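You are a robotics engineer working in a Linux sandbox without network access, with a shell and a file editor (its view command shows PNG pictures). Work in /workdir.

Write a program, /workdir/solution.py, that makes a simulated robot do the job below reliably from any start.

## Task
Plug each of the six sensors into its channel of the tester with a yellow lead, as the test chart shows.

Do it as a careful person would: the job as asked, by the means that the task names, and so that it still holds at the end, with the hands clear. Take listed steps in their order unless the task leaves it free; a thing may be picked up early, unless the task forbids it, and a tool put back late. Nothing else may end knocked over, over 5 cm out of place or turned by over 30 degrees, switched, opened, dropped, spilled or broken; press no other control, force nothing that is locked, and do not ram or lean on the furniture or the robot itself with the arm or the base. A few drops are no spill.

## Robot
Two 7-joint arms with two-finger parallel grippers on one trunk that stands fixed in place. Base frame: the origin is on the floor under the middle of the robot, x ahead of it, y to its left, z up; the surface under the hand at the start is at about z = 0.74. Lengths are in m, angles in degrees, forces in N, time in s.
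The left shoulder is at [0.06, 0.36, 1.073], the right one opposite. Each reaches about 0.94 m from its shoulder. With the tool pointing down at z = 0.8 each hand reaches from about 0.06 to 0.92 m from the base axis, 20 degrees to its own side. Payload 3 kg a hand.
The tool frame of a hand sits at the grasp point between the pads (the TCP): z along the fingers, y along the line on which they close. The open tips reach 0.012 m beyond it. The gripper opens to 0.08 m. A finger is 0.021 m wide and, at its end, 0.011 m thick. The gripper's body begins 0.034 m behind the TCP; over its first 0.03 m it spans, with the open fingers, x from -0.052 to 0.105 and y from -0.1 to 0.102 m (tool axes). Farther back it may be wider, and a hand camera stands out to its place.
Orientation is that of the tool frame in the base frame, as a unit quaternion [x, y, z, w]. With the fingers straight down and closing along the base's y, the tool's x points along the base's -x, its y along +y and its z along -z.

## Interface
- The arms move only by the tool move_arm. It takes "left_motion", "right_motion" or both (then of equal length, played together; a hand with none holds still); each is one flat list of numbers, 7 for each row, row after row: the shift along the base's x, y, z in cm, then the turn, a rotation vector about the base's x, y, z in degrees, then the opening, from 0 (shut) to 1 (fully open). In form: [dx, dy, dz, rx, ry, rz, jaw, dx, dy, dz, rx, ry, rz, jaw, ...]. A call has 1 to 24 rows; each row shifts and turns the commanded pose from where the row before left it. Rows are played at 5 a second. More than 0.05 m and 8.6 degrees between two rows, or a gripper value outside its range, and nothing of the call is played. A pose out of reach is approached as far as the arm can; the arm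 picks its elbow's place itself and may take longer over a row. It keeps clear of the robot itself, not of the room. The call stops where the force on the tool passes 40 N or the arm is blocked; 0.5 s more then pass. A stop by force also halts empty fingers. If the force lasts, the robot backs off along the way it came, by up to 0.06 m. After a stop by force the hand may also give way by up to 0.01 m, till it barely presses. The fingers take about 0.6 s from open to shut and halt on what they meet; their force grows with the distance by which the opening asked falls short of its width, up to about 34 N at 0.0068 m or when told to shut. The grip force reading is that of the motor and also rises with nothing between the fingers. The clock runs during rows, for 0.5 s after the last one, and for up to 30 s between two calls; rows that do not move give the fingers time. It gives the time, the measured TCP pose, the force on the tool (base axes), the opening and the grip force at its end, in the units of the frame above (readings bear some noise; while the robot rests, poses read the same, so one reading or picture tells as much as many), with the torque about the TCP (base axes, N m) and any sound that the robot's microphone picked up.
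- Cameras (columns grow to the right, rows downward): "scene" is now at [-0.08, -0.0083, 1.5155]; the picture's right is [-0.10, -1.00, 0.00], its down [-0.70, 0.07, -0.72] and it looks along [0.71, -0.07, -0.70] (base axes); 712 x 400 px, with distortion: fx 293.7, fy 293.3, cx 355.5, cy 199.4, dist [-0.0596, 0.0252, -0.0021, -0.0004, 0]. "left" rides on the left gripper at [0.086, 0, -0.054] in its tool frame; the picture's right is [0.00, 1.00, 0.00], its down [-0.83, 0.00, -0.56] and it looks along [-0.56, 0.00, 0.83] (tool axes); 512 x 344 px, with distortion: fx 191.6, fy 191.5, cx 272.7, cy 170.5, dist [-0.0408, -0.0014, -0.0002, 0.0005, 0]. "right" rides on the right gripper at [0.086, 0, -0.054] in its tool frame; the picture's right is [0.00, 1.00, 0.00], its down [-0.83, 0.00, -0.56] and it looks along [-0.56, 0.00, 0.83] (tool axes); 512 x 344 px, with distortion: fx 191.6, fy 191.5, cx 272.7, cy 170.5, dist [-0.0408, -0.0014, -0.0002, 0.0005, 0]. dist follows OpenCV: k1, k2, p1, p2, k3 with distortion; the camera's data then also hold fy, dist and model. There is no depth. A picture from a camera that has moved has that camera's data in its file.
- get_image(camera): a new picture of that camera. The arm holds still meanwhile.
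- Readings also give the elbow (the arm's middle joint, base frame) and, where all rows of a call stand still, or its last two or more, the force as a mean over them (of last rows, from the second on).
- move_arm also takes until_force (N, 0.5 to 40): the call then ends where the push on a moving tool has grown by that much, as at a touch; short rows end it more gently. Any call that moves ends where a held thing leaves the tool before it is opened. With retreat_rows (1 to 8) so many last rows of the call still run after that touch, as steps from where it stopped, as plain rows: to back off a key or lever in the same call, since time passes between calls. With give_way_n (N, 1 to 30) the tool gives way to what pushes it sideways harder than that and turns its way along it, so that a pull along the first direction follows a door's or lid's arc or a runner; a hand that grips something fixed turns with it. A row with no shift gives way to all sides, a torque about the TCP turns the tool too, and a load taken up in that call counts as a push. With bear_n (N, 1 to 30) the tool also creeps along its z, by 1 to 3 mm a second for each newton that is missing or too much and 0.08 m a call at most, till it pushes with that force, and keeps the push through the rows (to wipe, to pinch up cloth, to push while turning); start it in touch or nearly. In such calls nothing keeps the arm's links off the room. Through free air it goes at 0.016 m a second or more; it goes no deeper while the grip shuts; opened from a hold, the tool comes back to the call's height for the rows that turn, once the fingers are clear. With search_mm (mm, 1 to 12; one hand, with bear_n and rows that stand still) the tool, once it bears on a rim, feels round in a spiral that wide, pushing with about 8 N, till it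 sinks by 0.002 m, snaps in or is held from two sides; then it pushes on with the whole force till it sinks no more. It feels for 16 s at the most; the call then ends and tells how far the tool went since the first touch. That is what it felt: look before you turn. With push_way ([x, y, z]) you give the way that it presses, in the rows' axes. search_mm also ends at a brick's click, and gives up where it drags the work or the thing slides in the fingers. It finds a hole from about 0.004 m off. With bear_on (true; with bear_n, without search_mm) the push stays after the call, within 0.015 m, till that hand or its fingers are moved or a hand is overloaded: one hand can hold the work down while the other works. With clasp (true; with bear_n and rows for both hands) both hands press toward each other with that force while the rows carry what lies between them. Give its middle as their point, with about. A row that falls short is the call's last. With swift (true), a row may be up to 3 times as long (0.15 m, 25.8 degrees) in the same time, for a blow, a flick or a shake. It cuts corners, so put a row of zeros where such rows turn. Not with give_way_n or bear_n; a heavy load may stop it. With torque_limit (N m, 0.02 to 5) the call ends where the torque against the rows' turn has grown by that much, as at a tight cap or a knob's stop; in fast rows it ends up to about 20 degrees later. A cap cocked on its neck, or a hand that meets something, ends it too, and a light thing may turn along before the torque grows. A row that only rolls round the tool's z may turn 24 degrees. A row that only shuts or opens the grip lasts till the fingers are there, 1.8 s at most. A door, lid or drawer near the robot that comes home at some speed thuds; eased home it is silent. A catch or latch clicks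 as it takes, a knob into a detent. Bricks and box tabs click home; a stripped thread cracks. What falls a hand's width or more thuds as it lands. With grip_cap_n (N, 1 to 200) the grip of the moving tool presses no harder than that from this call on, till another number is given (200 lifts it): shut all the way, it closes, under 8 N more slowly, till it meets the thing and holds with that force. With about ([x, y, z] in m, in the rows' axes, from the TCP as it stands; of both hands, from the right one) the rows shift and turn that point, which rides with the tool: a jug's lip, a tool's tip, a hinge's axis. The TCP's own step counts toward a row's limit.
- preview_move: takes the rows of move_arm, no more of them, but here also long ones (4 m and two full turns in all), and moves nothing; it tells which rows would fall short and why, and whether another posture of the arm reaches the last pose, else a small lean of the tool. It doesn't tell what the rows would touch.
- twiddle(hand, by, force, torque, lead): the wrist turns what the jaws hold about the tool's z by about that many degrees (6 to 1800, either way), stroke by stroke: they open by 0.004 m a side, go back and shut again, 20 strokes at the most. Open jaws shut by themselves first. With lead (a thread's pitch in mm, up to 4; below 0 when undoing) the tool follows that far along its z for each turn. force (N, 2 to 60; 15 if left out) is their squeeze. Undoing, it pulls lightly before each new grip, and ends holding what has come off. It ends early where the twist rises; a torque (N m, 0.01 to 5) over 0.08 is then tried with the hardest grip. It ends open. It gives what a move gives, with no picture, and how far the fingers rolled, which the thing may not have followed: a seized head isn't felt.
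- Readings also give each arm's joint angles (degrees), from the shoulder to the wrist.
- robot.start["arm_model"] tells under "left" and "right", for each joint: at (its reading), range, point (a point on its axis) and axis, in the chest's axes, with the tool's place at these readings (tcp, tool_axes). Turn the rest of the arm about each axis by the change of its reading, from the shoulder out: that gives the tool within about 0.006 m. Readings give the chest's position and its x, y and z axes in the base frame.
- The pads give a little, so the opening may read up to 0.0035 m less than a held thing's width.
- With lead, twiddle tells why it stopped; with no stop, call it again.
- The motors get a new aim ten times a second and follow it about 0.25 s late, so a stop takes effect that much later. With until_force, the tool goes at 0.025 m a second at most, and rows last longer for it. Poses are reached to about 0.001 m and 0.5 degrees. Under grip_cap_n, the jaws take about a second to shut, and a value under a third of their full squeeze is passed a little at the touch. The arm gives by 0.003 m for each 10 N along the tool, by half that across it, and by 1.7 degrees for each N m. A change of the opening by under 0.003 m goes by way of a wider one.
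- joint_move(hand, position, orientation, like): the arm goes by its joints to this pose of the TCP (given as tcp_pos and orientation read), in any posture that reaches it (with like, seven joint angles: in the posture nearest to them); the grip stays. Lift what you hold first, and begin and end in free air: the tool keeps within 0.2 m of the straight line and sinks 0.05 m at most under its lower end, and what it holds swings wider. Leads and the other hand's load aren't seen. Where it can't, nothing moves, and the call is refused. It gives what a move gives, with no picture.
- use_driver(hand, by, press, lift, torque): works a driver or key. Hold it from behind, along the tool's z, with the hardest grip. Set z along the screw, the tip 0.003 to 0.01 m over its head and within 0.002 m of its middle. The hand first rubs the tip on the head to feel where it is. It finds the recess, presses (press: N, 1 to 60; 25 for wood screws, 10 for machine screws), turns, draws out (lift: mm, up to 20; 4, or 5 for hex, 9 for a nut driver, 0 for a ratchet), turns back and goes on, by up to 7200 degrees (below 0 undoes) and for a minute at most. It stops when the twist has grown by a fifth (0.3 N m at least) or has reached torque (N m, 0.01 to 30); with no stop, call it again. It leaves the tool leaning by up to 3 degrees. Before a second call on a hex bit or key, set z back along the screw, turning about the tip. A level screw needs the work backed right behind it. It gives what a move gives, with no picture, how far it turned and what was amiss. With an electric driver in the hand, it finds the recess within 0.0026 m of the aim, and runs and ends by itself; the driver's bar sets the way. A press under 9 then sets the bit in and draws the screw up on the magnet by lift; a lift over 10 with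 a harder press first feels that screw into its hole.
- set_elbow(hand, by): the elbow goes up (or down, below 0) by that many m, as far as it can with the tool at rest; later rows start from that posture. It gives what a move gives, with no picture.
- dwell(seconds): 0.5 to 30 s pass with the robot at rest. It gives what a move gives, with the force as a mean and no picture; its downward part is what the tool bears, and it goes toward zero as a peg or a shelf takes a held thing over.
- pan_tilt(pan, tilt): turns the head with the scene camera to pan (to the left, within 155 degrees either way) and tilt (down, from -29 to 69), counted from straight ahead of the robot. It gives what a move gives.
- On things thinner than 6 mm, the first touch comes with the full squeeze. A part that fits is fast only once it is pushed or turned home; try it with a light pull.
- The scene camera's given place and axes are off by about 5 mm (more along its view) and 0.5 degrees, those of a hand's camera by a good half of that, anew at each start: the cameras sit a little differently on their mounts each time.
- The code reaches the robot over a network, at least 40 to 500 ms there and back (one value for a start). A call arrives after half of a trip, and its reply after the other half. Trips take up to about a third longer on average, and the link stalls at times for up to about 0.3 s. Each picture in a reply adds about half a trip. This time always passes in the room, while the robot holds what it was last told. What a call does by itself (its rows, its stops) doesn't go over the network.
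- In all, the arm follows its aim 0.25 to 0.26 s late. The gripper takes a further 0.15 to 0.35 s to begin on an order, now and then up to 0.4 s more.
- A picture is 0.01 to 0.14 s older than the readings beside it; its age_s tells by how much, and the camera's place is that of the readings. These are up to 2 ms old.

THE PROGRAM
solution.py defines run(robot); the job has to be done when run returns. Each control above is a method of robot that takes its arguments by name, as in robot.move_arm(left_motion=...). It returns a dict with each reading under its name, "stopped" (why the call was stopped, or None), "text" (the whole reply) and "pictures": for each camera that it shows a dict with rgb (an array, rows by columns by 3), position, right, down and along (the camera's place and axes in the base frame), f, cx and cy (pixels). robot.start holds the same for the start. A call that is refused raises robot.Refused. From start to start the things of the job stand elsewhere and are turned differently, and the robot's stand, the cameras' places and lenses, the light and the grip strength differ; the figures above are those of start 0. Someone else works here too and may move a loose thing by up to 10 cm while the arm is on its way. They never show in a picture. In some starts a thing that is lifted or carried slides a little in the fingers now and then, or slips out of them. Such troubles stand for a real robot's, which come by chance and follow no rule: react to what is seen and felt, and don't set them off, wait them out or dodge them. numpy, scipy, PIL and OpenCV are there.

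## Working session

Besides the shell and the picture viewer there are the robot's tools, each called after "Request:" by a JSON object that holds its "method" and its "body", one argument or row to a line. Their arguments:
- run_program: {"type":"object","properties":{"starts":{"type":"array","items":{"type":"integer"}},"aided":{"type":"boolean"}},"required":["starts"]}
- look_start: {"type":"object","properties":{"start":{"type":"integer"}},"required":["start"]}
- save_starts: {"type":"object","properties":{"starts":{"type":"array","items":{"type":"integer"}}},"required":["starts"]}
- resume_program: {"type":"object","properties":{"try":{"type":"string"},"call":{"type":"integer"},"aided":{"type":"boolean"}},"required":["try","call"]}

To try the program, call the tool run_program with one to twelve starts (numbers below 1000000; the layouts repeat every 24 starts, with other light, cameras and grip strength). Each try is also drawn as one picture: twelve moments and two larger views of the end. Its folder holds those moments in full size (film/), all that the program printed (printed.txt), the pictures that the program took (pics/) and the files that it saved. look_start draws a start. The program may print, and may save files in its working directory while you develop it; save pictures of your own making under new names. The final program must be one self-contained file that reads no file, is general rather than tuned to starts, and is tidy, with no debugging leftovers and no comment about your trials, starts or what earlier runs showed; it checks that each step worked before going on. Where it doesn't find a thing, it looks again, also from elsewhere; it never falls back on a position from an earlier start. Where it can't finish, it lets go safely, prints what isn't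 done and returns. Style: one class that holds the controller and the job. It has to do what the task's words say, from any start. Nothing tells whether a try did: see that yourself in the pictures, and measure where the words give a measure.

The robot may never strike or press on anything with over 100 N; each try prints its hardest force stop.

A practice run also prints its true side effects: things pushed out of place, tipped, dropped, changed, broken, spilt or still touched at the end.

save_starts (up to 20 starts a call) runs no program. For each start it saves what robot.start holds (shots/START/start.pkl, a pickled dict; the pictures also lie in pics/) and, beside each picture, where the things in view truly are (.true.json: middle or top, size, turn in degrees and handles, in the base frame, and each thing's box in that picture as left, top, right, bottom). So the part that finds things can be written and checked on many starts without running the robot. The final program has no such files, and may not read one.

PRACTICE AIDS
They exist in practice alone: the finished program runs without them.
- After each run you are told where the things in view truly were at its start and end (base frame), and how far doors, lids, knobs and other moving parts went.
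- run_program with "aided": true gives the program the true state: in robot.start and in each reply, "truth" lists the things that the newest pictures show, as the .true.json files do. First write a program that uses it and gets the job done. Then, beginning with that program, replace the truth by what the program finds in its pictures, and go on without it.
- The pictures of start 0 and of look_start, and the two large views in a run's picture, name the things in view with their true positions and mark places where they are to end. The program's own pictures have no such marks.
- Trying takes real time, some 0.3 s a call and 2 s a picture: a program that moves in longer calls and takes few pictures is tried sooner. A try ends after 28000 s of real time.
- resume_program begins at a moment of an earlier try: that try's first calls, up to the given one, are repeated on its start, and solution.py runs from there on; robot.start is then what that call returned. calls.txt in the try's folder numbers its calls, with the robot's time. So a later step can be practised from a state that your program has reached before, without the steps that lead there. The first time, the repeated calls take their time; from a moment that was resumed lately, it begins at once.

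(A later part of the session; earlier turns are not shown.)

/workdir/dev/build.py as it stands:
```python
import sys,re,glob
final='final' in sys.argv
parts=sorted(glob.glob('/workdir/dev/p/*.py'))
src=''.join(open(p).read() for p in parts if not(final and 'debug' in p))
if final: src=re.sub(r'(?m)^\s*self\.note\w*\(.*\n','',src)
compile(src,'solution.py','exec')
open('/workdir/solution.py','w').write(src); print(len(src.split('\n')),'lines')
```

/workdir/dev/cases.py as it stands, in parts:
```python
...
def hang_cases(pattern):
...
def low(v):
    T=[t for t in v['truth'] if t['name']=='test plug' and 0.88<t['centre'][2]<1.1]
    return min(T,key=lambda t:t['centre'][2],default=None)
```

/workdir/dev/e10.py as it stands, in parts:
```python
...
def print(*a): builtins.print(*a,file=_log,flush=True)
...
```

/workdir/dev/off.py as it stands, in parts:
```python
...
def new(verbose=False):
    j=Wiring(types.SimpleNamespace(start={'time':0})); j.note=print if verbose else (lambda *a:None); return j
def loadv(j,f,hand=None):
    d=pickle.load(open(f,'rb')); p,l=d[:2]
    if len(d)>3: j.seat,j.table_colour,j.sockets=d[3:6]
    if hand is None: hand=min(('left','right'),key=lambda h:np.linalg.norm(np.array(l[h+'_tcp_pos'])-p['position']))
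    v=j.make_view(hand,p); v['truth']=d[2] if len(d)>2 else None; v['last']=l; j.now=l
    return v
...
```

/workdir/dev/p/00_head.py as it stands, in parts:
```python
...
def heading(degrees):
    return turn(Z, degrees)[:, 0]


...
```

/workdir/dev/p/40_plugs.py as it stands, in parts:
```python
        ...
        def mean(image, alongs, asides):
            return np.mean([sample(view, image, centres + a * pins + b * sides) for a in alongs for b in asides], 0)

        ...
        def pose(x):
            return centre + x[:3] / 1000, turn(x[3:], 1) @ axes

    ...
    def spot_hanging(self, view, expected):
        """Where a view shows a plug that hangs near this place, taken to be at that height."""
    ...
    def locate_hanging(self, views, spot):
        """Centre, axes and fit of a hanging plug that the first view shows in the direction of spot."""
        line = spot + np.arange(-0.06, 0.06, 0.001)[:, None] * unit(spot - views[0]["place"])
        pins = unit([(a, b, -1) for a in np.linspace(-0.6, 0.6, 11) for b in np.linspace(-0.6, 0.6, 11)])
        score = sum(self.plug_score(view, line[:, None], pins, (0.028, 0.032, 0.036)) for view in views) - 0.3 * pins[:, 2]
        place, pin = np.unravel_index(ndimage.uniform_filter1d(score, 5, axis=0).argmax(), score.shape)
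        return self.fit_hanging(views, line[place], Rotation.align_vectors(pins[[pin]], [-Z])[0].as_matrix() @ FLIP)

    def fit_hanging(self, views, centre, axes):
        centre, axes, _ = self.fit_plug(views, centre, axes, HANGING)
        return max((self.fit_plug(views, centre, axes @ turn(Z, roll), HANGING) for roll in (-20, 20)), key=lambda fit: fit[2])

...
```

```bash
cd /workdir/dev/p; cat 60_job.py
```

```text
    # ---- Steps

    @staticmethod
    def home(hand, yaw=90, tilt=14):
        return np.array([0.55, 0.35 * SIDE[hand], 1.1, yaw, tilt, 0])

    def park(self, hand):
        """Takes an empty hand back along its fingers, up and to its own side, and brings a strayed elbow back."""
        pose = self.pose(hand)
        if np.allclose(pose, self.home(hand), atol=(0.02, 0.02, 0.02, 3, 3, 3)):
            return
        if self.jaw[hand] < 0.25:
            self.set_jaw(hand, 0.023)
        if pose[4] > 45 and pose[2] < 1.0:
            back = -heading(SIDE[hand] * pose[3])
            self.move({hand: self.shifted(hand, 0.06 * back + 0.012 * Z)}, step=0.015)
            self.move({hand: self.shifted(hand, 0.06 * back + max(0.95 - pose[2], 0) * Z)}, step=0.03)
        elif pose[2] < 0.93:
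            self.move({hand: self.shifted(hand, (-0.02, 0, 0.95 - pose[2]))}, step=0.03)
        if not self.move({hand: self.home(hand)}) or np.abs(np.subtract(self.now[hand + "_joint angles"], HOME_JOINTS)).max() > 15:
            orientation = Rotation.from_matrix(self.tool_axes(hand, self.home(hand))).as_quat()
            self.take_reply(self.robot.joint_move(hand=hand, position=self.home(hand)[:3].tolist(),
                                                  orientation=orientation.tolist(), like=HOME_JOINTS))

    def survey(self):
        """Finds the sockets, reads the chart, and returns the pairs of sockets to wire."""
        self.go({hand: self.home(hand) for hand in HANDS})
        for x, y, z in ((0.56, 0.15, 1.02), (0.62, 0.2, 1.06), (0.5, 0.13, 1.08), (0.68, 0.13, 1.04)):
            self.go({hand: (x, y * SIDE[hand], z, 0, 50) for hand in HANDS})
            views = [self.look(hand) for hand in HANDS]
            self.sockets = next((found for found in map(self.find_sockets, views) if found is not None), None)
            if self.sockets is not None:
                break
        else:
            raise RuntimeError("the tester and the sensors weren't found")
        for view in views:
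            self.learn_table(view)
        front = self.look_with_both(-0.135, 0.125, 0.9, 0, FRONT_TILT)
        charts = [self.look_with_both(0.045, 0.125, 0.98, 0, 78)]
        self.go({hand: self.home(hand) for hand in HANDS})
        views += front + self.look_with_both(0.005, 0.22, 1.0, 90, 14)
        self.go({hand: self.home(hand, 180, 0) for hand in HANDS})
        self.go({hand: np.r_[self.beside(hand, 0, 0.33, 1.0), 260, 45] for hand in HANDS})
        sides = self.look_with_both(0.005, 0.26, 0.95, 270, SIDE_TILT)
        views += sides
        self.go({hand: self.home(hand, 180, 0) for hand in HANDS})
        for attempt in range(4):
            if self.adjust(views):
                for view in views + charts[-1]:
                    self.placed(view)
                chart, colours = self.read_chart(charts[-1]), self.read_sensors(views[:2] + front)
                numbers, fit = self.read_channels(sides + front)
                self.note("read", chart, colours, numbers, fit)
                if chart and fit > 0.4 and set(colours) == set(chart):
                    return [(numbers.index(chart[colour]), 6 + k) for k, colour in enumerate(colours)]
            self.go({hand: self.home(hand) for hand in HANDS})
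            front = self.look_with_both(-0.12, 0.125 + 0.02 * attempt, 0.93 + 0.02 * attempt, 0, 55)
            charts.append(self.look_with_both(0.03 - 0.03 * attempt, 0.125 + 0.02 * attempt, 1.0, 0, 72))
            views += front
        raise RuntimeError("the chart and the sensors couldn't be read")

    def plug_pose(self, hand, socket, grip, above):
        """The pose that holds the pin's end so far above a socket."""
        pose = np.r_[0, 0, 0, 270 if socket < 6 else 0, grip["tilt"], 0].astype(float)
        pose[:3] = self.sockets[socket] + above * Z - self.tool_axes(hand, pose) @ grip["tip"]
        return pose

    def misses(self, plug):
        return sum(np.linalg.norm(plug["centre"] - place) < 0.015 for place in self.missed)

    def plan_picks(self, hand, view, plugs, channel):
        """Ways to take these lying plugs, best first.

        The camera leans over the cable, so that the plug can be stood upright later. The nearest lead goes first,
        by its farther plug: held so, its slack falls between the sensors and the tester.
        """
        fingers, body = self.hand_points(PICK_OPENING)
        filled = np.maximum(*self.tones(view))
        tilts = []
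        for tilt in (SIDE_TILT, 68, 78, 88):
            grip = {"tilt": tilt, "tip": (0.033 * X - 0.0105 * Z) @ self.tool_axes(hand, (0, 0, 0, 180, tilt - 90, 0))}
            pose = self.plug_pose(hand, channel, grip, -0.009)
            if not tilts or self.clearance(pose[:3] + body @ self.tool_axes(hand, pose).T).min() > 0.004:
                tilts.append(tilt)
        plans, far = [], self.far_plugs(hand, plugs)
        for index, plug in enumerate(plugs):
            centre, pin = plug["centre"], plug["pin"]
            aside = np.cross(pin, Z)
            lying = [(other["centre"], other["axes"], (0.0065, 0.0065, 0.02)) for other in plugs if other is not plug]
            landing = [grid(centre - 0.008 * pin + gap * aside, 0.012, 0.008, 0.002, pin, aside) for gap in (-0.019, 0.019)]
            cost = 20 * centre[0] + 6 * (index not in far) + 12 * sample(view, filled, landing).mean()
            cost += 6 * max(0.85 - plug["score"], 0) + 3 * self.misses(plug)
            ways = []
            for tilt, skew, roll in itertools.product((*tilts, 110), (0, -10, 10, -20, 20), (0, -8, 8, -18, 18, -30, 30)):
                true = tilt in tilts and abs(roll) < 10
                yaw = wrap(SIDE[hand] * bearing(-pin) + skew - 118) + 118
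                pose = np.r_[centre - 0.008 * pin + (0.0105 + 0.00016 * abs(roll)) * Z, yaw, tilt - 90, roll]
                ways.append((cost + 0.04 * abs(skew) + 0.02 * (tilt - SIDE_TILT) + 0.1 * abs(roll) + 8 * (not true), pose, true))
            for price, pose, true in sorted(ways, key=lambda way: way[0]):
                axes = self.tool_axes(hand, pose)
                if -46 < pose[3] < 282 and self.stretch(hand, pose[:3], axes) < 0.712:
                    tips, rest = pose[:3] + fingers @ axes.T, pose[:3] + body @ axes.T
                    if self.clearance(tips).min() > 0.004 and self.clearance(rest, self.obstacles() + lying).min() > 0.005 and rest[:, 2].min() > TABLE + 0.005:
                        plans.append((price, plug, pose, true))
                        break
        return sorted(plans, key=lambda plan: plan[0])

    def pick(self, hand, channel):
        """Takes a lead off the table on this hand's side by one plug; tells whether there was one to take."""
        self.park(OTHER[hand])
        self.park(hand)
        self.jaw[hand] = 1.0
        for ahead, outward, height, tilt in ((0.005, 0.22, 1.0, 14), (0.06, 0.3, 1.03, 10), (-0.06, 0.1, 1.04, 14)):
            self.go({hand: np.r_[self.beside(hand, ahead, outward, height), 90, tilt]})
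            view = self.look(hand)
            plugs = self.find_lying(view)
            plans = self.plan_picks(hand, view, plugs, channel)
            self.note("plans", [(round(c, 1), p["centre"][:2], round(p["score"], 2), q[3:].round(), t) for c, p, q, t in plans], len(plugs))
            for _, plug, pose, true in plans:
                if self.can_reach(hand, pose):
                    self.take_lying(hand, view, plug, pose, true)
                    return True
        return False

    def take_lying(self, hand, view, plug, pose, true):
        """Grips a lying plug and lifts it. After a miss the fingers come down before or behind it and slide into place."""
        centre, pin = plug["centre"], plug["pin"]
        axes = self.tool_axes(hand, pose)
        back = -axes[:, 2] * (1, 1, 0)
        points = pose[:3] + np.vstack(self.hand_points(PICK_OPENING)) @ axes.T
        slides = np.outer(((0,), (0.045, -0.04), (-0.04, 0.045))[self.misses(plug) % 3], pin)
        slide = next((slide for slide in slides if self.clearance(points + slide).min() > 0.004), 0 * pin)
        self.missed.append(centre)
        self.jaw[hand] = PICK_OPENING / 0.08
        self.go({hand: pose + np.r_[0.03 * back + 0.13 * Z - 0.015 * X, 0, 0, 0]})
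        self.go({hand: pose + np.r_[0.04 * Z, 0, 0, 0]}, step=0.025)
        seen, _, fit = self.fit_plug([view, self.look(hand)], centre, plug["axes"], LYING)
        self.note("relook", seen - centre, fit)
        if fit < 0.6:
            raise RuntimeError("the plug isn't where it was")
        centre, pose = seen, pose + np.r_[seen - centre, 0, 0, 0]
        self.go({hand: pose + np.r_[slide + 0.012 * Z, 0, 0, 0]}, step=0.012)
        if self.move({hand: pose + np.r_[slide, 0, 0, 0]}, step=0.0025, until_force=6) and slide.any():
            self.move({hand: pose}, step=0.005, until_force=6)
        self.note("down", slide, (self.pose(hand) - pose).round(4), self.now[hand + "_force"])
        if np.linalg.norm((self.pose(hand) - pose)[:3]) > 0.004:
            raise RuntimeError("something is in the way of the fingers")
        if not self.shut_on_plug(hand, centre - PLUG_HALF * heading(SIDE[hand] * pose[3]), pose[4] + 90, true):
            self.set_jaw(hand, PICK_OPENING)
            raise RuntimeError("the fingers didn't get the plug")
        self.missed.clear()
        lifted = np.r_[pose[:3] + (min(0.78 - pose[0], 0), 0.05 * SIDE[hand], 0.2), pose[3], 0]
        self.go({hand: self.shifted(hand, 0.03 * Z)}, step=0.015)
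        self.go({hand: lifted}, step=0.03)

    def hang_pose(self, hand, outward=0.18):
        """Where a hand holds a lead up; after a setback it shows the other plug turned differently."""
        extra = self.grip[hand]["tilt"] - SIDE_TILT
        return np.r_[0.66 - 0.0005 * extra, outward * SIDE[hand], 1.31 + 0.0007 * extra, 90 + 15 * (self.setbacks % 3), 0]

    def hang(self, hand):
        """Lifts the held lead till its other plug hangs free on this hand's side, and brings up the other hand."""
        other, side = OTHER[hand], SIDE[hand]
        self.route, self.upper = [], hand
        if np.linalg.norm(self.pose(hand)[:3] - self.hang_pose(hand)[:3]) > 0.03:
            self.park(other)
            pose = self.pose(hand)
            if abs(pose[3] - 90) > 60:
                self.go({hand: (0.62, side * np.clip(side * pose[1], -0.15, 0.45), 1.27, *pose[3:5])}, step=0.025)
                self.go({hand: (0.62, 0.29 * side, 1.29, max(pose[3], 45), 0)}, step=0.03)
        self.go({hand: self.hang_pose(hand, 0.29), other: (0.53, -0.12 * side, 1.02, 0, FRONT_TILT)}, step=0.035, least=18)
        self.jaw[other] = 0.6
        self.go({hand: self.hang_pose(hand), other: (0.53, 0.2 * side, 0.98, 0, FRONT_TILT)}, least=18)

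    def watch_hanging(self, hand, expected):
        """Waits till the hanging plug is still; returns a view of it and where that shows it."""
        for _ in range(14):
            self.take_reply(self.robot.dwell(seconds=2.5))
            views = [self.look(hand) for _ in range(3)]
            spots = [self.spot_hanging(view, expected) for view in views]
            if all(spot is None for spot in spots):
                return None
            if all(spot is not None for spot in spots) and np.ptp(spots, axis=0).max() < 0.005:
                return views[-1], spots[-1]
        return None

    def catch(self, hand, tilt):
        """Takes the plug that hangs from the other hand, coming from the front."""
        holder = OTHER[hand]
        side = SIDE[holder]
        expected = np.r_[self.pose(holder)[:2], 0.94] + 0.07 * heading(side * self.pose(holder)[3])
        for place in ((0.53, 0.2, 0.98), (0.5, 0.25, 1.0), (0.5, 0.14, 0.96)):
            if np.linalg.norm(self.pose(hand)[:3] - np.multiply(place, (1, side, 1))) > 0.01:
                self.go({hand: (place[0], place[1] * side, place[2], 0, FRONT_TILT)})
            seen = self.watch_hanging(hand, expected)
            if seen:
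                break
        else:
            raise RuntimeError("the hanging plug wasn't found")
        view, spot = seen
        self.go({hand: np.r_[spot + (-0.075, -0.09 * side, 0.005), 0, FRONT_TILT]})
        near = self.look(hand)
        centre, axes, fit = self.locate_hanging([view, near], spot)
        self.note("hanging", centre, wrap(bearing(axes[:, 0]), 90), fit, axes[:, 2])
        if fit < 0.6:
            raise RuntimeError("the hanging plug can't be placed")
        yaw = np.clip(wrap(SIDE[hand] * bearing(axes[:, 0]) + 11.5, 90) - 11.5, -35, 12)
        self.go({hand: self.catch_pose(hand, centre, axes[:, 2], yaw, tilt, 0.055)[0]})
        centre, axes, fit = self.fit_hanging([near, self.look(hand)], centre, axes)
        self.note("hanging", centre, wrap(bearing(axes[:, 0]), 90), fit, axes[:, 2])
        pose, tip, upright = self.catch_pose(hand, centre, axes[:, 2], yaw, tilt, 0.005)
        if fit > 0.78 and tilt - 4 < upright < tilt + 20:
            self.go({hand: pose}, step=0.015)
            if self.shut_on_plug(hand, tip, upright):
                self.note_held(hand)
                return
        self.let_go(hand)
        raise RuntimeError("the hanging plug wasn't caught")

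    @staticmethod
    def catch_pose(hand, centre, pin, yaw, tilt, short):
        """The pose so far short of a hanging plug, its pin's end once the fingers have squared it, and its upright tilt."""
        approach = heading(SIDE[hand] * yaw)
        lean = np.degrees(np.arctan2(pin @ approach, -pin[2]))
        swing = turn(np.cross(approach, Z), lean)
        tilt = np.clip(tilt + lean, tilt, 88)
        return np.r_[centre + swing @ (0.003 * Z - short * approach), yaw, tilt, 0], centre - swing @ (PLUG_HALF * Z), tilt - lean

    def let_go(self, hand):
        self.set_jaw(hand, 0.048)
        self.go({hand: self.shifted(hand, -0.08 * heading(SIDE[hand] * self.pose(hand)[3]))}, step=0.025)

    def swap(self):
        """With a plug in each hand, lowers the upper hand and raises the lower one to its own side."""
        first, second = self.upper, OTHER[self.upper]
        side = SIDE[first]
        tilt, other_tilt = self.grip[first]["tilt"], self.grip[second]["tilt"]
        for a, b in (((0.64, 0.26 * side, 1.22, 45, 30), (0.6, 0.08 * side, 1.0, 0, other_tilt)),
                     ((0.6, 0.16 * side, 1.14, 0, min(tilt, 75)), (0.6, -0.12 * side, 1.14, 0, other_tilt)),
                     ((0.6, -0.06 * side, 1.0, 0, min(tilt, 75)), (0.64, -0.24 * side, 1.23, 45, 30)),
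                     ((0.63, -0.24 * side, 0.96, 0, min(tilt, 75)), self.hang_pose(second))):
            self.go({first: a, second: b}, step=0.03)
        self.upper = second

    def carry(self, channel, sensor):
        """Brings the upper hand's plug over the channel; the lower hand waits on the inner side, so the slack falls there."""
        top, low = self.upper, OTHER[self.upper]
        side, tilt = SIDE[top], self.grip[top]["tilt"]
        over = self.plug_pose(top, channel, self.grip[top], 0)
        wait = np.r_[self.sockets[sensor][0] - 0.03, self.sockets[channel][1] - 0.04 * side, self.sockets[sensor][2], 0, FRONT_TILT, 0]
        self.route = [{hand: self.pose(hand) for hand in HANDS}]
        for a, b in (((0.66, 0.26 * side, 1.27, 235, 0), (0.6, 0.22 * side, 0.96, 0, FRONT_TILT)),
                     ((0.66, 0.29 * side, 1.25, 270, tilt), (0.6, 0.22 * side, 0.96, 0, FRONT_TILT)),
                     ((0.74, 0.27 * side, 1.22, 270, tilt), (0.6, 0.22 * side, 1.02, 0, FRONT_TILT)),
                     (over + (-0.01, 0.03 * side, 0.235, 0, 0, 0), wait + (-0.01, 0, 0.2, 0, 0, 0)),
                     (over + (0, 0, 0.04, 0, 0, 0), wait + (0, 0, 0.11, 0, 0, 0))):
            self.route.append({top: a, low: b})
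            self.go(self.route[-1], step=0.04)

    def carry_back(self):
        while self.route:
            self.go(self.route[-1], step=0.03)
            self.route.pop()

    def plug_in(self, hand, socket):
        """Seats the held plug: brushes cables off the socket with the pin, feels for the hole and pushes till it snaps."""
        grip = self.grip[hand]
        way = heading(SIDE[hand] * self.plug_pose(hand, socket, grip, 0)[3])

        def at(along, above, aside=0.0):
            return self.plug_pose(hand, socket, grip, above) + np.r_[along * way + aside * np.cross(Z, way), 0, 0, 0]

        self.note_held(hand)
        if socket >= 6:
            self.go({hand: at(-0.05, 0.075)}, step=0.03)
            self.go({hand: at(-0.05, 0.005)}, step=0.02)
        for attempt, (miss, sweep) in enumerate(((0, 0), (0, 0), (0, 1), (0.005, -1), (-0.005, 0))):
            height = 0.002 if attempt else 0.004
            if socket >= 6 or attempt:
                brush = ((0, 0.016 * sweep), (0, -0.012 * sweep)) if sweep else ((-0.018, 0), (0.012, 0))
                for along, aside in brush:
                    self.move({hand: at(miss + along, height, aside)}, step=0.008, until_force=8)
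            else:
                self.go({hand: at(0, 0.012)}, step=0.015)
            self.move({hand: at(miss, height)}, step=0.006)
            self.settle(hand, at(miss, height))
            snaps = self.heard.count("snap")
            self.hold_still(hand, 3, bear_n=16, search_mm=6, push_way=[0, 0, -1])
            if self.heard.count("snap") == snaps and -0.014 < self.pose(hand)[2] - at(0, 0)[2] < -0.002:
                self.hold_still(hand, 6, bear_n=24, push_way=[0, 0, -1])
            went = (self.pose(hand) - at(0, 0))[:3]
            self.note("insert", hand, socket, attempt, self.heard.count("snap") - snaps, (went * 1000).round(1))
            if self.heard.count("snap") > snaps and np.linalg.norm(went[:2]) < 0.02:
                self.seated[socket] = hand, self.pose(hand), grip
                self.set_jaw(hand, 0.023)
                self.park(hand)
                return
            self.move({hand: np.r_[self.pose(hand)[:2], at(0, 0.02)[2:]]}, step=0.01)
            if -0.014 < went[2] < -0.004 and 0.002 < abs(went @ way) < 0.014:
                # The pin sank in beside its aim without a snap, so the plug sits aslant in the fingers.
                grip["tip"] = grip["tip"] - (went @ way) * way @ self.tool_axes(hand, at(0, 0))
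                grip["tilt"] = np.clip(grip["tilt"] + np.degrees(went @ way / 0.028), 50, 90)
            self.go({hand: at(0 if sweep else -0.018, 0.012)}, step=0.01)
        grip["true"] = False
        self.go({hand: at(0, 0.07)}, step=0.02)
        raise RuntimeError("a plug doesn't go in")

    def unplug(self, socket):
        """Takes hold of a seated plug as it was held before and pulls it out."""
        hand, pose, grip = self.seated[socket]
        back = -heading(SIDE[hand] * pose[3])
        other = OTHER[hand]
        if self.grip[other]:
            self.go({other: self.route[-1][other]}, step=0.02)
        else:
            self.park(other)
        self.park(hand)
        self.jaw[hand] = 0.026 / 0.08
        if socket < 6:
            self.go({hand: self.home(hand, *pose[3:5])})
        self.go({hand: pose + np.r_[0.12 * back + 0.13 * Z, 0, 0, 0]})
        self.go({hand: pose + np.r_[0.05 * back + 0.012 * Z, 0, 0, 0]}, step=0.025)
        self.move({hand: pose}, step=0.008, until_force=10)
        self.settle(hand, pose)
        if not self.shut_on_plug(hand, self.sockets[socket] - 0.009 * Z, grip["tilt"]):
            raise RuntimeError("a seated plug can't be gripped")
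        pops = self.heard.count("pop")
        for _ in range(3):
            if self.move({hand: pose + (0, 0, 0.03, 0, 0, 0)}, step=0.004):
                break
        else:
            self.set_jaw(hand, 0.023)
            raise RuntimeError("a seated plug doesn't come out")
        del self.seated[socket]
        if self.heard.count("pop") > pops:
            self.heard.remove("pop")

    # ---- Job

    def advance(self, channel, sensor):
        """Does the next step of one connection, from whatever state the lead is in."""
        top = "left" if channel < 3 else "right"
        low = OTHER[top]
        holders = [hand for hand in HANDS if self.grip[hand]]
        plugged = [socket for socket in (channel, sensor) if socket in self.seated]
        self.note("== advance", channel, sensor, holders, plugged, self.upper, self.grip)
        if plugged == [channel] and holders == [low] and self.grip[low]["true"]:
            self.plug_in(low, sensor)
        elif plugged:
            self.unplug(plugged[0])
        elif not holders:
            if not self.pick(top, channel) and not self.pick(low, channel):
                raise RuntimeError("no lead lies within reach")
        elif len(holders) == 1:
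            self.hang(holders[0])
            self.catch(OTHER[holders[0]], FRONT_TILT if holders[0] == top else SIDE_TILT)
        elif self.route:
            self.carry_back()
        elif not self.grip[OTHER[self.upper]]["true"]:
            self.let_go(OTHER[self.upper])
        elif self.upper != top or not self.grip[top]["true"]:
            self.swap()
        else:
            self.carry(channel, sensor)
            self.plug_in(top, channel)

    def connect(self, channel, sensor):
        self.setbacks = 0
        while not (channel in self.seated and sensor in self.seated):
            try:
                self.advance(channel, sensor)
            except RuntimeError as trouble:
                self.note("!! setback", trouble)
                self.setbacks += 1
                if self.setbacks > 9:
                    raise
        self.route = []

    def check_sockets(self):
        """Looks at the sockets from both sides and forgets the plugs that have come out."""
        views = self.look_with_both(-0.12, 0.14, 1.0, 0, 55)
        self.go({hand: self.home(hand) for hand in HANDS})
        for socket in list(self.seated):
            bare = any(self.sight_socket(view, socket, 0.003) is not None for view in views)
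            plug = max(self.plug_score(view, self.sockets[[socket]] + 0.0155 * Z, -Z, (0.027, 0.03))[0] for view in views)
            self.note("check", socket, bare, plug)
            if bare and plug < 0.4:
                del self.seated[socket]
        self.heard.clear()

    def next_pair(self, pairs):
        """The innermost open connection that a hand can still get at from the tester's side."""
        for channel, sensor in sorted(pairs, key=lambda pair: (abs(pair[0] - 2.5), -pair[0])):
            outer = range(channel) if channel < 3 else range(channel + 1, 6)
            if not {channel, sensor} <= set(self.seated) and not set(outer) & set(self.seated):
                return channel, sensor
        return None

    def leave(self):
        """Lays down what the hands hold and takes them clear."""
        if all(self.grip.values()):
            self.carry_back()
            self.let_go(OTHER[self.upper])
        for hand in sorted(HANDS, key=lambda hand: bool(self.grip[hand])):
            if self.grip[hand]:
                if self.route:
                    self.go({hand: np.r_[0.6, self.pose(hand)[1], 0.9, 0, FRONT_TILT]}, step=0.02)
                    place = np.r_[0.6, self.pose(hand)[1], TABLE + 0.05, 0, FRONT_TILT]
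                else:
                    self.go({hand: self.hang_pose(hand, 0.29)}, step=0.03)
                    place = np.r_[self.beside(hand, 0, 0.27, TABLE + 0.02), 90, -20]
                self.move({hand: place}, step=0.02, until_force=8)
                self.set_jaw(hand, 0.03)
            self.park(hand)

    def run(self):
        pairs = []
        try:
            pairs = self.survey()
            for _ in range(9):
                pair = self.next_pair(pairs)
                if not pair:
                    break
                self.connect(*pair)
                if "pop" in self.heard or not self.next_pair(pairs):
                    self.check_sockets()
        except (RuntimeError, self.robot.Refused) as trouble:
            print(f"Stopped: {trouble}")
            for _ in range(3):
                try:
                    self.leave()
                    break
                except (RuntimeError, self.robot.Refused) as further:
                    print(f"While clearing the hands: {further}")
        left = [sensor - 5 for channel, sensor in pairs if not {channel, sensor} <= set(self.seated)]
        if left or not pairs:
            print("Not connected, counted from the left: sensors", *(left or range(1, 7)))
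        else:
            print("All six sensors are connected.")


def run(robot):
    Wiring(robot).run()
```

```bash
cd /workdir/dev; python3 build.py final; cp -r p p_023; ls ../runs | tail -30; cat off.py; cat sm2.py; cat mq.py; cat t18.py; cat cases.py
```

```text
1035 lines
021_start2032
021_start2033
021_start2041
021_start2044
021_start2047
022_start2019
022_start2025
022_start2026
022_start2027
022_start2028
022_start2030
022_start2034
022_start2035
022_start2036
022_start2037
022_start2038
022_start2047
023_start3000
023_start3001
023_start3002
023_start3003
023_start3004
023_start3005
023_start3006
023_start3007
023_start3008
023_start3009
023_start3010
023_start3011
024_start3007
import sys,glob,pickle,cv2,json,numpy as np,time,os,types
sys.path.insert(0,'/workdir/dev')
from mont import mont
np.set_printoptions(precision=4, suppress=True, linewidth=170, legacy='1.25')
src=''.join(open(p).read() for p in sorted(glob.glob('/workdir/dev/p/*.py')))
open('/tmp/offsrc.py','w').write(src)
exec(compile(src,'/tmp/offsrc.py','exec'),globals())
def new(verbose=False):
    j=Wiring(types.SimpleNamespace(start={'time':0})); j.note=print if verbose else (lambda *a:None); return j
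def loadv(j,f,hand=None):
    d=pickle.load(open(f,'rb')); p,l=d[:2]
    if len(d)>3: j.seat,j.table_colour,j.sockets=d[3:6]
    if hand is None: hand=min(('left','right'),key=lambda h:np.linalg.norm(np.array(l[h+'_tcp_pos'])-p['position']))
    v=j.make_view(hand,p); v['truth']=d[2] if len(d)>2 else None; v['last']=l; j.now=l
    return v
RUNS=sorted(glob.glob('/workdir/runs/01[67]_*'))
import glob,re,sys
for d in sorted(glob.glob('/workdir/runs/'+sys.argv[1])):
    print('==',d[-14:],open(d+'/printed.txt').read().strip().split('\n')[-1][:100] if glob.glob(d+'/printed.txt') else '')
    for l in open(d+'/log.txt'):
        m=re.search(r'insert \w+ \d+ (\d+) (\d+) \[(.*?)\]',l)
        if m:
            v=list(map(float,m[3].split()))
            if m[1]!='0' or m[2]!='1' or max(map(abs,v[:2]))>2.5: print('  ',l.strip()[:150])
        elif '!!' in l or 'thud' in l or 'pop' in l or re.search(r'blocked|40 N|force passed|fell short',l): print('  ',l.strip()[:220])
        elif 'HELD' in l:
            m=re.search(r'\[(.*?)\] tilt (\d+)',l); v=list(map(float,m[1].split()))
            if max(map(abs,v))<20 and (int(m[2])>5 or max(map(abs,v[:2]))>2.5): print('  ',l.strip()[:150])
        elif ' down [' in l and not re.search(r'down \[ ?-?0\. +-?0\. +-?0\.\]',l): print('  ',l.strip()[:150])
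import sys,pickle,cv2,glob
sys.path.insert(0,'dev')
from mont import mont
ims=[]
for r in sys.argv[1].split(','):
  d=glob.glob('runs/%s'%r)[0]
  for n in sys.argv[4:]:
    im=pickle.load(open(f'{d}/{n}.pkl','rb'))[0]['rgb'][:,:,::-1].copy(); cv2.putText(im,r+' '+n,(3,14),0,0.5,(0,0,255),1); ims.append(im)
mont(ims,int(sys.argv[2]),'v/a.png',float(sys.argv[3]))
from cases import *
def tipped(pin):
    return Rotation.align_vectors([pin],[-Z])[0].as_matrix()
def locate(self, views, spot, free):
    line = spot + np.arange(-0.06, 0.06, 0.001)[:, None] * unit(spot - views[0]["place"])
    pins = unit([(a, b, -1) for a in np.linspace(-0.6, 0.6, 11) for b in np.linspace(-0.6, 0.6, 11)])
    score = sum(self.plug_score(view, line[:, None], pins, (0.028, 0.032, 0.036)) for view in views) + 0.3*pins@-Z
    score = ndimage.uniform_filter1d(score, 5, axis=0)
    k, m = np.unravel_index(score.argmax(), score.shape)
    return max((self.fit_plug(views, line[k], tipped(pins[m]) @ turn(Z, roll) @ FLIP, free) for roll in (-22, 22)), key=lambda fit: fit[2])
C=hang_cases(sys.argv[1]); seen=set(); E=[]
free=(9,9,9,float(sys.argv[2]),float(sys.argv[2]),40)
for d,pics in C:
    j=new(); V=[loadv(j,f'{d}/p{n:03d}.pkl',h) for n,h in pics]
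    if any(low(v) is None for v in V): continue
    t=low(V[-1]); key=(d,tuple(np.round(t['centre'],2)),round(t['yaw']/4),np.linalg.norm(np.subtract(low(V[0])['centre'],t['centre']))>0.002)
    if key in seen: continue
    if len(sys.argv)>3 and f'{d[-4:]}/{pics[0][0]}' not in sys.argv[3:]: continue
    seen.add(key); t0=time.time()
    spot=j.spot_hanging(V[0],np.r_[low(V[0])['centre'][:2],0.94]+[0.01,0.01,0.0])
    c,a,f=locate(j,V[:2],spot,free)
    def rep(c,a,f): return np.r_[(c-t['centre'])*1000,wrap(bearing(a[:,0])-t['yaw'],90),np.degrees(np.arccos(-a[2,2]))-t['tilt'],f]
    r1=rep(c,a,f)
    c,a,f=j.fit_plug(V[1:],c,a,free); c,a,f=max((j.fit_plug(V[1:],c,a@turn(Z,r),free) for r in (-15,15)),key=lambda q:q[2]); r3=rep(c,a,f)
    E.append([r1,r3]); 
    if len(sys.argv)>3 or t['tilt']>4 or np.abs(r3[:3]).max()>2.5 or abs(r3[4])>2.5 or abs(r1[3])>6 or f<0.85 or r1[5]<0.7: print(d[-4:],pics[0][0],t['tilt'],*[str(r.round(1)[:5])+' %.2f'%r[5] for r in E[-1]],np.degrees(a[:2,2]).round(),round(time.time()-t0,1))
E=np.array(E); print(len(E)); print(E.mean(0).round(2)); print(E.std(0).round(2)); print(np.abs(E).max(0).round(1),E[:,:,5].min(0))
from off import *
import re
def hang_cases(pattern):
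    out=[]
    for d in sorted(glob.glob('/workdir/runs/'+pattern)):
        L=open(d+'/log.txt').read().split('\n'); last=None; pics=[]; n=0
        for l in L:
            m=re.search(r'pic (\d+) (\w+)',l)
            if m: pics.append((int(m[1]),m[2]))
            if ' hanging [' in l:
                n+=1
                if l.rstrip().endswith(']'): out.append((d,pics[-3:]))
    return out
def low(v):
    T=[t for t in v['truth'] if t['name']=='test plug' and 0.88<t['centre'][2]<1.1]
    return min(T,key=lambda t:t['centre'][2],default=None)
```

View /workdir/start0/pics/000_scene.png

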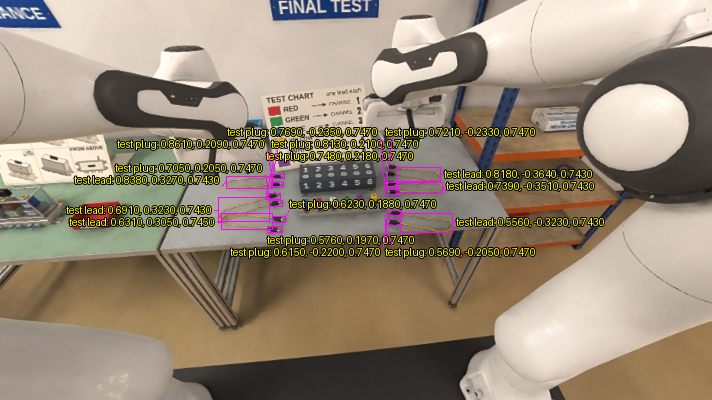

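```bash
cd /workdir; python3 dev/sm2.py '023_*'; grep -h -B1 -A1 " hanging \[" runs/023_start3007/log.txt | grep hanging | cut -c1-150; for s in 3005 3006; do echo $s; grep -h "hanging \[\|setback" runs/023_start$s/log.txt | cut -c1-150; done
```

```text
== /023_start3000 All six sensors are connected.
   188.5 insert left 11 0 1 [  2.8  -0.4 -11. ]
== /023_start3001 All six sensors are connected.
== /023_start3002 All six sensors are connected.
== /023_start3003 All six sensors are connected.
== /023_start3004 All six sensors are connected.
== /023_start3005 All six sensors are connected.
   416.5 !! setback the hanging plug wasn't caught
   466.0 insert left 1 0 1 [ 0.7 -3.1 -7.2]
== /023_start3006 All six sensors are connected.
   94.6 !! setback the hanging plug wasn't caught
   330.0 !! setback the hanging plug wasn't caught
   640.9 !! setback something is in the way of the fingers
== /023_start3007 All six sensors are connected.
   217.2 !! setback the hanging plug wasn't caught
   298.2 insert right 6 0 0 [2.3 0.4 0.2]
   317.0 insert right 6 1 0 [-13.4  -2.1 -14.4]
   339.5 insert right 6 2 0 [-13.1  -1.2 -17.2]
   357.2 insert right 6 3 0 [-1.6  1.2 -2.9]
   374.6   >> stopped in row 3 (right hand): the force on the tool passed its limit at 40 N (the readings are from after the stop); the commanded pose is now the measured one
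   374.6 insert right 6 4 0 [-11.5  -1.5 -14.2]
   379.2 !! setback a plug doesn't go in
   405.3   >> heard: pop
== /023_start3008 All six sensors are connected.
== /023_start3009 All six sensors are connected.
== /023_start3010 All six sensors are connected.
== /023_start3011 All six sensors are connected.
  88.3 hanging [ 0.6518 -0.2497  0.9402] -15.807044583236305 0.9431257252022631 [-0.0132  0.0012 -0.9999]
  92.8 hanging [ 0.6503 -0.248   0.9418] -17.18734663905187 0.9494780206185564 [-0.0033 -0.0045 -1.    ]
 206.2 hanging [0.6676 0.2458 0.9194] 38.31183127026719 0.6391929758220953 [ 0.1544  0.2438 -0.9575]
 211.0 hanging [0.6705 0.2473 0.9169] 34.8881567306271 0.7300605880121537 [ 0.1313  0.1746 -0.9759]
 231.1 hanging [0.6453 0.2445 0.9239] 28.827786755590694 0.9305948442946378 [-0.0356 -0.0325 -0.9988]
 235.2 hanging [0.6353 0.2337 0.9372] 35.88170611054322 0.9096019813747859 [ 0.0492  0.0311 -0.9983]
 441.9 hanging [0.6496 0.2287 0.9393] 26.107110181407094 0.9136097553394824 [ 0.2574  0.057  -0.9646]
 446.5 hanging [0.6495 0.2285 0.9395] 29.95926248883434 0.9548874534389057 [ 0.2674  0.0692 -0.9611]
 554.8 hanging [ 0.6549 -0.2506  0.9389] -11.16335426176363 0.9408719379055142 [-0.022   0.0034 -0.9998]
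 559.5 hanging [ 0.6533 -0.2489  0.9405] -12.801768377877941 0.9538937926404869 [-0.0089 -0.0059 -0.9999]
 673.6 hanging [0.6534 0.2509 0.9393] 15.431806809112977 0.943725191445209 [-0.0095 -0.0045 -0.9999]
 677.9 hanging [0.6521 0.2493 0.9412] 15.660054268251159 0.9543950114998023 [ 0.0027  0.0033 -1.    ]
 783.9 hanging [ 0.645  -0.2509  0.9401] -7.398397491682317 0.9526217317584083 [-0.0143 -0.0095 -0.9999]
 788.0 hanging [ 0.6447 -0.2506  0.9402] -5.159744372525751 0.9576231871252325 [-0.0147 -0.0082 -0.9999]
 892.4 hanging [0.6653 0.2618 0.9336] 37.04540359197097 0.9236306797906972 [-0.0548 -0.0584 -0.9968]
 897.0 hanging [0.6588 0.255  0.9408] 41.99565918442954 0.9552415630301164 [-0.0174 -0.0206 -0.9996]
3005
  83.7 hanging [ 0.6552 -0.2532  0.9341] -13.324835021731026 0.9305042277708451 [-0.0174 -0.0009 -0.9998]
  87.2 hanging [ 0.6517 -0.2496  0.9376] -14.731625923685485 0.9485506906072783 [-0.0064  0.0017 -1.    ]
 195.8 hanging [0.6562 0.2557 0.931 ] 13.575722690551153 0.9004651300171298 [-0.0522 -0.0309 -0.9982]
 198.9 hanging [0.6499 0.2491 0.9398] 15.176925305036086 0.9384309829848351 [ 0.0007 -0.0039 -1.    ]
 298.6 hanging [ 0.6552 -0.2499  0.9392] -12.121922505517986 0.9415459294449271 [-0.0101 -0.0087 -0.9999]
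 302.2 hanging [ 0.6541 -0.2489  0.9398] -11.626416287315095 0.9469732358221844 [-0.017  -0.0008 -0.9999]
 404.7 hanging [0.6622 0.2636 0.93  ] 5.62418111041071 0.9156817689512982 [-0.0955 -0.0363 -0.9948]
 408.9 hanging [0.6535 0.2534 0.9411] -4.7781172680134745 0.7157739280326356 [-0.1285 -0.1292 -0.9833]
 416.5 !! setback the hanging plug wasn't caught
 429.7 hanging [0.6408 0.2531 0.9377] 19.7636533241904 0.9433959268338452 [-0.0176 -0.0066 -0.9998]
 434.3 hanging [0.639  0.2511 0.94  ] 21.697372144890807 0.9546633022276825 [-0.0077 -0.0011 -1.    ]
 537.1 hanging [ 0.6671 -0.2529  0.9403] 10.80442247721357 0.9412109028879484 [ 0.0146  0.0074 -0.9999]
 541.5 hanging [ 0.6647 -0.2504  0.9424] 10.82891079006292 0.9192444482556428 [ 0.034  -0.0038 -0.9994]
 642.5 hanging [0.6551 0.2522 0.9377] 16.45714232507119 0.9366704696167051 [-0.0436  0.0118 -0.999 ]
 646.0 hanging [0.6524 0.2493 0.9413] 20.054771716277372 0.9591860307480654 [-0.0258  0.017  -0.9995]
3006
  83.5 hanging [ 0.658  -0.2549  0.9321] -10.24997447048905 0.92551497123374 [-0.0623  0.0298 -0.9976]
  87.3 hanging [ 0.6493 -0.2466  0.9403] -11.080479552717854 0.6719538215853461 [-0.223   0.1912 -0.9559]
  94.6 !! setback the hanging plug wasn't caught
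 107.6 hanging [ 0.6359 -0.2439  0.9384] -30.66067614570588 0.9387820631559765 [ 0.0048 -0.0015 -1.    ]
 111.5 hanging [ 0.6355 -0.2434  0.9392] -32.652144889292956 0.9585300013133882 [ 0.0089 -0.0084 -0.9999]
 213.4 hanging [0.6514 0.2525 0.9381] 16.275374775873402 0.9523433393450182 [-0.011  -0.002  -0.9999]
 216.7 hanging [0.6494 0.2504 0.9402] 18.21269912647419 0.9597909522109462 [ 0.0033  0.0065 -1.    ]
 318.4 hanging [ 0.6585 -0.2538  0.934 ] -11.490409571886076 0.9297355693949098 [-0.0646  0.0354 -0.9973]
 322.1 hanging [ 0.6521 -0.2472  0.9406] -18.817060633216094 0.6537062514784334 [-0.2474  0.2228 -0.943 ]
 330.0 !! setback the hanging plug wasn't caught
 343.2 hanging [ 0.6383 -0.2429  0.9353] -32.49569207906771 0.9413596446847473 [-0.006   0.0056 -1.    ]
 347.3 hanging [ 0.637  -0.2416  0.937 ] -33.82700827275518 0.9573432624266621 [ 0.0011 -0.0016 -1.    ]
 453.6 hanging [0.6614 0.251  0.9323] 28.64634640731049 0.9335258907866043 [-0.0019  0.0015 -1.    ]
 457.8 hanging [0.66   0.2499 0.933 ] 29.802068673309407 0.9538742579644007 [-0.0118 -0.0032 -0.9999]
 558.3 hanging [ 0.6579 -0.2519  0.9339] -11.948914340407377 0.9257387703139032 [-0.0606  0.0308 -0.9977]
 562.5 hanging [ 0.6518 -0.2455  0.9408] -16.81669933072652 0.9505856010749932 [-0.0102  0.0061 -0.9999]
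 640.9 !! setback something is in the way of the fingers
 680.6 hanging [0.6563 0.251  0.9367] 2.7511318681354737 0.9346481916227815 [ 0.0261  0.0484 -0.9985]
 684.5 hanging [0.6535 0.2481 0.9395] -4.72822502341117 0.9576691409779563 [ 0.0275  0.0405 -0.9988]
```

```bash
cd /workdir/dev; cat > t21.py <<'EOF'
from cases import *
C=hang_cases(sys.argv[1]); E=[]; seen=set()
for d,pics in C:
    if (d,pics[-1][0]) in seen: continue
    seen.add((d,pics[-1][0]))
    j=new(); V=[loadv(j,f'{d}/p{n:03d}.pkl',h) for n,h in pics]
    tcp=[np.array(v['last'][v['camera']+'_tcp_pos']) for v in V]
    if len({h for n,h in pics})>1 or np.linalg.norm(tcp[0]-tcp[1])<0.01: continue
    hand=pics[0][1]; holder=OTHER[hand]; side=SIDE[holder]
    exp=np.r_[j.pose(holder)[:2],0.94]+0.07*heading(side*j.pose(holder)[3])
    spot=j.spot_hanging(V[0],exp)
    if spot is None: continue
    c0,a0,f0=j.locate_hanging(V[:2],spot)
    c1,a1,f1=j.fit_hanging(V[1:],c0,a0)
    c2,a2,f2=j.locate_hanging(V[1:],c0)
    t=low(V[-1]) if V[-1]['truth'] else None
    ref=np.array(t['centre']) if t else c2
    r=[np.r_[(c-ref)*1000,np.degrees(a[:2,2]),f] for c,a,f in ((c0,a0,f0),(c1,a1,f1),(c2,a2,f2))]
    E.append(r)
    if np.linalg.norm(c1-c2)>0.001 or np.linalg.norm(c0-c2)>0.006 or min(f1,f2)<0.85 or np.abs(r[2][:3]).max()>2.5:
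        print(d[-4:],pics[0][0],t and t['tilt'],*[str(q.round(1)[:5])+' %.2f'%q[5] for q in r],flush=True)
E=np.array(E); print(len(E)); print(E.mean(0).round(2)); print(E.std(0).round(2)); print(np.abs(E).max(0).round(1),E[:,:,5].min(0))
EOF
(python3 t21.py '023_*' > /tmp/o1.txt &) ; python3 t21.py '022_*' > /tmp/o2.txt; sleep 15; cat /tmp/o1.txt /tmp/o2.txt
```

```text
Still running in the background as job /tmp/bash_jobs.1000/0727450dfd2d (pid 6325).
```

```bash
cat /tmp/o1.txt; echo; cat /tmp/o2.txt; top -bn1 | head -12; env | grep -i thread
```

```text
3003 14 None [ 6.4 -6.6 -7.2 -2.6  1.8] 0.93 [ 0.  -0.  -0.   0.4  0.1] 0.95 [0.  0.  0.  0.4 0.1] 0.95
3005 14 None [ 3.6 -3.6 -3.5 -1.  -0. ] 0.93 [ 0.   0.   0.  -0.4  0.1] 0.95 [ 0.   0.   0.  -0.4  0.1] 0.95
3005 21 None [ 6.3  6.6 -8.9 -3.  -1.8] 0.90 [ 0.  -0.   0.   0.  -0.2] 0.94 [ 0.   0.   0.   0.  -0.2] 0.94
3005 35 None [  9.1  10.1 -12.4  -5.5  -2.1] 0.92 [ 0.4 -0.1 -1.4 -7.4 -7.5] 0.71 [ 0.   0.   0.  -1.2 -0.3] 0.93
3006 14 None [ 7.9 -7.4 -7.8 -3.6  1.7] 0.93 [ -0.8   0.9   0.3 -12.8  11. ] 0.67 [ 0.   0.   0.  -0.4  0.5] 0.94
3006 33 None [ 8.1 -7.7 -8.2 -3.7  2. ] 0.93 [  1.7  -1.1  -1.6 -14.2  12.8] 0.65 [0.  0.  0.  0.3 0.2] 0.93
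3006 52 None [ 6.1 -6.3 -6.9 -3.5  1.8] 0.93 [-0.   0.   0.  -0.6  0.3] 0.95 [ 0.   0.   0.  -0.6  0.3] 0.95
3007 27 None [ 2.2  1.4 -3.4  9.3 14.4] 0.64 [ 4.   2.4 -4.5  7.2 10.1] 0.73 [ 0.   0.   0.  11.5 11.2] 0.70
3007 32 None [  9.9  10.7 -13.2  -2.   -1.9] 0.93 [-0.1 -0.1  0.1  2.8  1.8] 0.91 [0.  0.  0.  3.  1.9] 0.91
3007 65 None [ 6.5  6.9 -7.1 -3.1 -3.3] 0.92 [-0.  -0.   0.  -1.  -1.2] 0.96 [ 0.   0.   0.  -0.8 -1. ] 0.96

2019 14 2 [ 6.2 -6.3 -6.  -2.6  1.2] 0.93 [-0.2  0.7  0.8 -0.1 -0.1] 0.96 [-0.3  0.7  0.8 -0.1 -0.1] 0.96
2019 24 2 [ 5.6  7.9 -6.6 -2.6 -1.8] 0.91 [-1.2  0.6  1.1  0.4 -0.3] 0.96 [-1.2  0.6  1.1  0.4 -0.4] 0.96
2019 44 2 [ 5.3  7.5 -5.9 -2.6 -1.9] 0.93 [-1.1  0.6  1.3  0.4 -0.2] 0.96 [-1.1  0.6  1.3  0.4 -0.2] 0.96
2019 54 2 [ 4.6 -5.7 -5.4 -2.9  1.6] 0.93 [-0.7  0.5  0.5 -0.2 -0.1] 0.96 [-0.7  0.5  0.5 -0.2 -0.1] 0.96
2026 26 3 [ 0.4 -1.4  3.  -0.7  0.6] 0.95 [-0.2 -0.8  3.7 -0.7  0.6] 0.95 [-0.2 -0.8  3.7 -0.7  0.6] 0.95
2030 52 3 [-7.1  9.1  7.8  3.9 -1.4] 0.76 [ 2.4 -2.2 -3.  -1.2  3.3] 0.95 [ 2.4 -2.2 -3.  -1.2  3.3] 0.95
2030 62 2 [ 5.4  6.  -5.  -4.7 -3.2] 0.92 [-1.  -1.4  1.9 -0.4 -0.3] 0.96 [-0.9 -1.3  1.8 -0.2 -0.2] 0.96
2030 82 2 [ 4.6  3.5 -3.7 -0.8 -2.3] 0.92 [ 0.2 -1.4  0.4  1.1 -0.6] 0.96 [ 0.2 -1.5  0.5  1.2 -0.6] 0.96
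2036 34 2 [ 2.5 -2.  -1.2 -1.6  0.8] 0.93 [-0.9  1.6  2.5 -0.2 -0.1] 0.94 [-0.9  1.6  2.5 -0.2 -0.1] 0.94
2037 24 1 [-1.2 -2.7  2.3 -0.1 -0.1] 0.95 [-1.4 -3.2  3.4  1.1  1. ] 0.94 [-1.4 -3.2  3.4  1.1  1. ] 0.94
2037 44 1 [ 0.7 -0.8  0.8 -0.6 -0.5] 0.93 [-0.7 -2.7  2.9  0.5  0.3] 0.95 [-0.7 -2.7  2.9  0.6  0.3] 0.95
2037 64 1 [-0.5 -2.6  2.1  1.5 -0.8] 0.94 [-0.5 -2.6  2.   1.7 -0.6] 0.96 [-0.5 -2.6  2.   1.7 -0.6] 0.96
top - 14:52:32 up  4:43,  0 users,  load average: 4.52, 4.29, 3.31
Tasks: 77 total, 3 running, 74 sleep, 0 d-sleep, 0 stopped, 0 zombie
%Cpu(s): 98.0 us,  2.0 sy,  0.0 ni,  0.0 id,  0.0 wa,  0.0 hi,  0.0 si,  0.0 st 
MiB Mem :   3987.3 total,   3140.8 free,    490.8 used,    590.4 buff/cache     
MiB Swap:      0.0 total,      0.0 free,      0.0 used.   3496.5 avail Mem 

  PID USER      PR  NI    VIRT    RES    SHR S  %CPU  %MEM     TIME+ COMMAND
 6329 agent     20   0  546520 117684  54520 R 106.6   2.9  16:36.20 python3.13
 6330 agent     20   0  546444 117996  54668 R  83.4   2.9  16:41.98 python3.13
 6297 root      20   0       0      0      0 I   4.6   0.0   0:05.77 kdamond.0
    1 root      10 -10   68264  13652   9564 S   0.0   0.3   2:20.84 process_a+
    2 root      20   0       0      0      0 S   0.0   0.0   0:00.00 kthreadd
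```

```bash
cd /workdir; pkill -f t21.py; grep -n "HELD\|pic \|shut" runs/022_start2019/log.txt | sed -n 10,40p | cut -c1-160; ls runs/024_start3007; cat runs/024_start3007/printed.txt | head -30; cat dev/t16.py
```

```text
19:  31.6   pic 9 right []
30:  51.0   pic 10 right []
35:  58.4   pic 11 right []
40:  64.0 shut right 0.0128 27.0
46:  79.9   pic 12 left [([0.651, -0.256, 0.941], 74.0, 1), ([0.66, -0.18, 1.298], -90.0, 62)]
47:  79.9   pic 13 left [([0.65, -0.256, 0.941], 74.0, 1), ([0.66, -0.18, 1.298], -90.0, 62)]
48:  79.9   pic 14 left [([0.65, -0.255, 0.941], 74.0, 1), ([0.66, -0.18, 1.298], -90.0, 62)]
53:  81.6   pic 15 left [([0.65, -0.25, 0.941], 74.0, 2), ([0.66, -0.179, 1.298], -90.0, 62)]
56:  85.5   pic 16 left [([0.65, -0.25, 0.941], 74.0, 2), ([0.66, -0.18, 1.298], -90.0, 62)]
59:  92.5 shut left 0.0129 27.1
60:  92.5   pic 17 left [([0.65, -0.25, 0.94], 79.0, 1), ([0.66, -0.18, 1.298], -90.0, 62)]
61:  92.5 HELD left true-mine [ 0.6  0.1 -1.8] tilt 1 yaw 79.0
68: 109.3   pic 18 right [([0.626, -0.011, 0.91], 91.0, 1), ([0.781, -0.053, 0.867], 90.0, 4)]
69: 109.3 HELD right true-mine [ 0.5 -1.1  1.1] tilt 4 yaw 90.0
78: 129.8   pic 19 left [([0.626, -0.011, 0.91], 91.0, 1)]
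79: 129.8 HELD left true-mine [ 0.9 -0.  -1.9] tilt 1 yaw 91.0
93: 156.8   pic 20 left []
98: 163.8   pic 21 left []
103: 169.3 shut left 0.0125 27.0
109: 185.3   pic 22 right [([0.653, 0.252, 0.937], -75.0, 1), ([0.661, 0.176, 1.296], 89.0, 61)]
110: 185.3   pic 23 right [([0.653, 0.252, 0.937], -75.0, 1), ([0.661, 0.176, 1.296], 89.0, 61)]
111: 185.3   pic 24 right [([0.653, 0.251, 0.937], -75.0, 1), ([0.661, 0.176, 1.296], 89.0, 61)]
116: 187.1   pic 25 right [([0.653, 0.247, 0.937], -74.0, 2), ([0.661, 0.176, 1.296], 89.0, 61)]
119: 190.9   pic 26 right [([0.653, 0.246, 0.937], -74.0, 2), ([0.661, 0.176, 1.296], 89.0, 61)]
122: 198.6 shut right 0.013 27.3
123: 198.6   pic 27 right [([0.653, 0.247, 0.937], -77.0, 1), ([0.661, 0.176, 1.296], 89.0, 61)]
124: 198.6 HELD right true-mine [ 1.3 -0.1 -1.1] tilt 1 yaw -77.0
131: 215.9   pic 28 left [([0.627, -0.044, 0.906], -90.0, 1), ([0.781, -0.005, 0.866], -90.0, 6)]
132: 215.9 HELD left true-mine [-0.2  1.2 -2. ] tilt 6 yaw -90.0
141: 239.5   pic 29 right [([0.627, -0.044, 0.906], -90.0, 1)]
142: 239.5 HELD right true-mine [ 1.1 -0.1 -1.5] tilt 1 yaw -90.0
calls.txt
film
film.png
pics
printed.txt
solution.py
Traceback (most recent call last):
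  File "solution.py", line 5, in run
    print(r["right_tcp_pos"], r["right_orientation"], r["right_gripper_width"])
          ~^^^^^^^^^^^^^^^^^
KeyError: 'right_tcp_pos'
import glob,re,sys,numpy as np
rows=[]
for d in sorted(glob.glob('/workdir/runs/'+sys.argv[1])):
    out=[]
    for l in open(d+'/log.txt'):
        m=re.search(r'HELD (\w+) true-mine \[(.*?)\] tilt (\d+)',l)
        if m:
            v=np.array(m[2].split(),float); rows.append(np.r_[v,int(m[3])])
            out.append('%s%s'%(m[3],'' if np.abs(v).max()<2.5 else str(v)))
    print(d[-9:],' '.join(out))
rows=np.array(rows); print(len(rows),rows.std(0).round(2))
```

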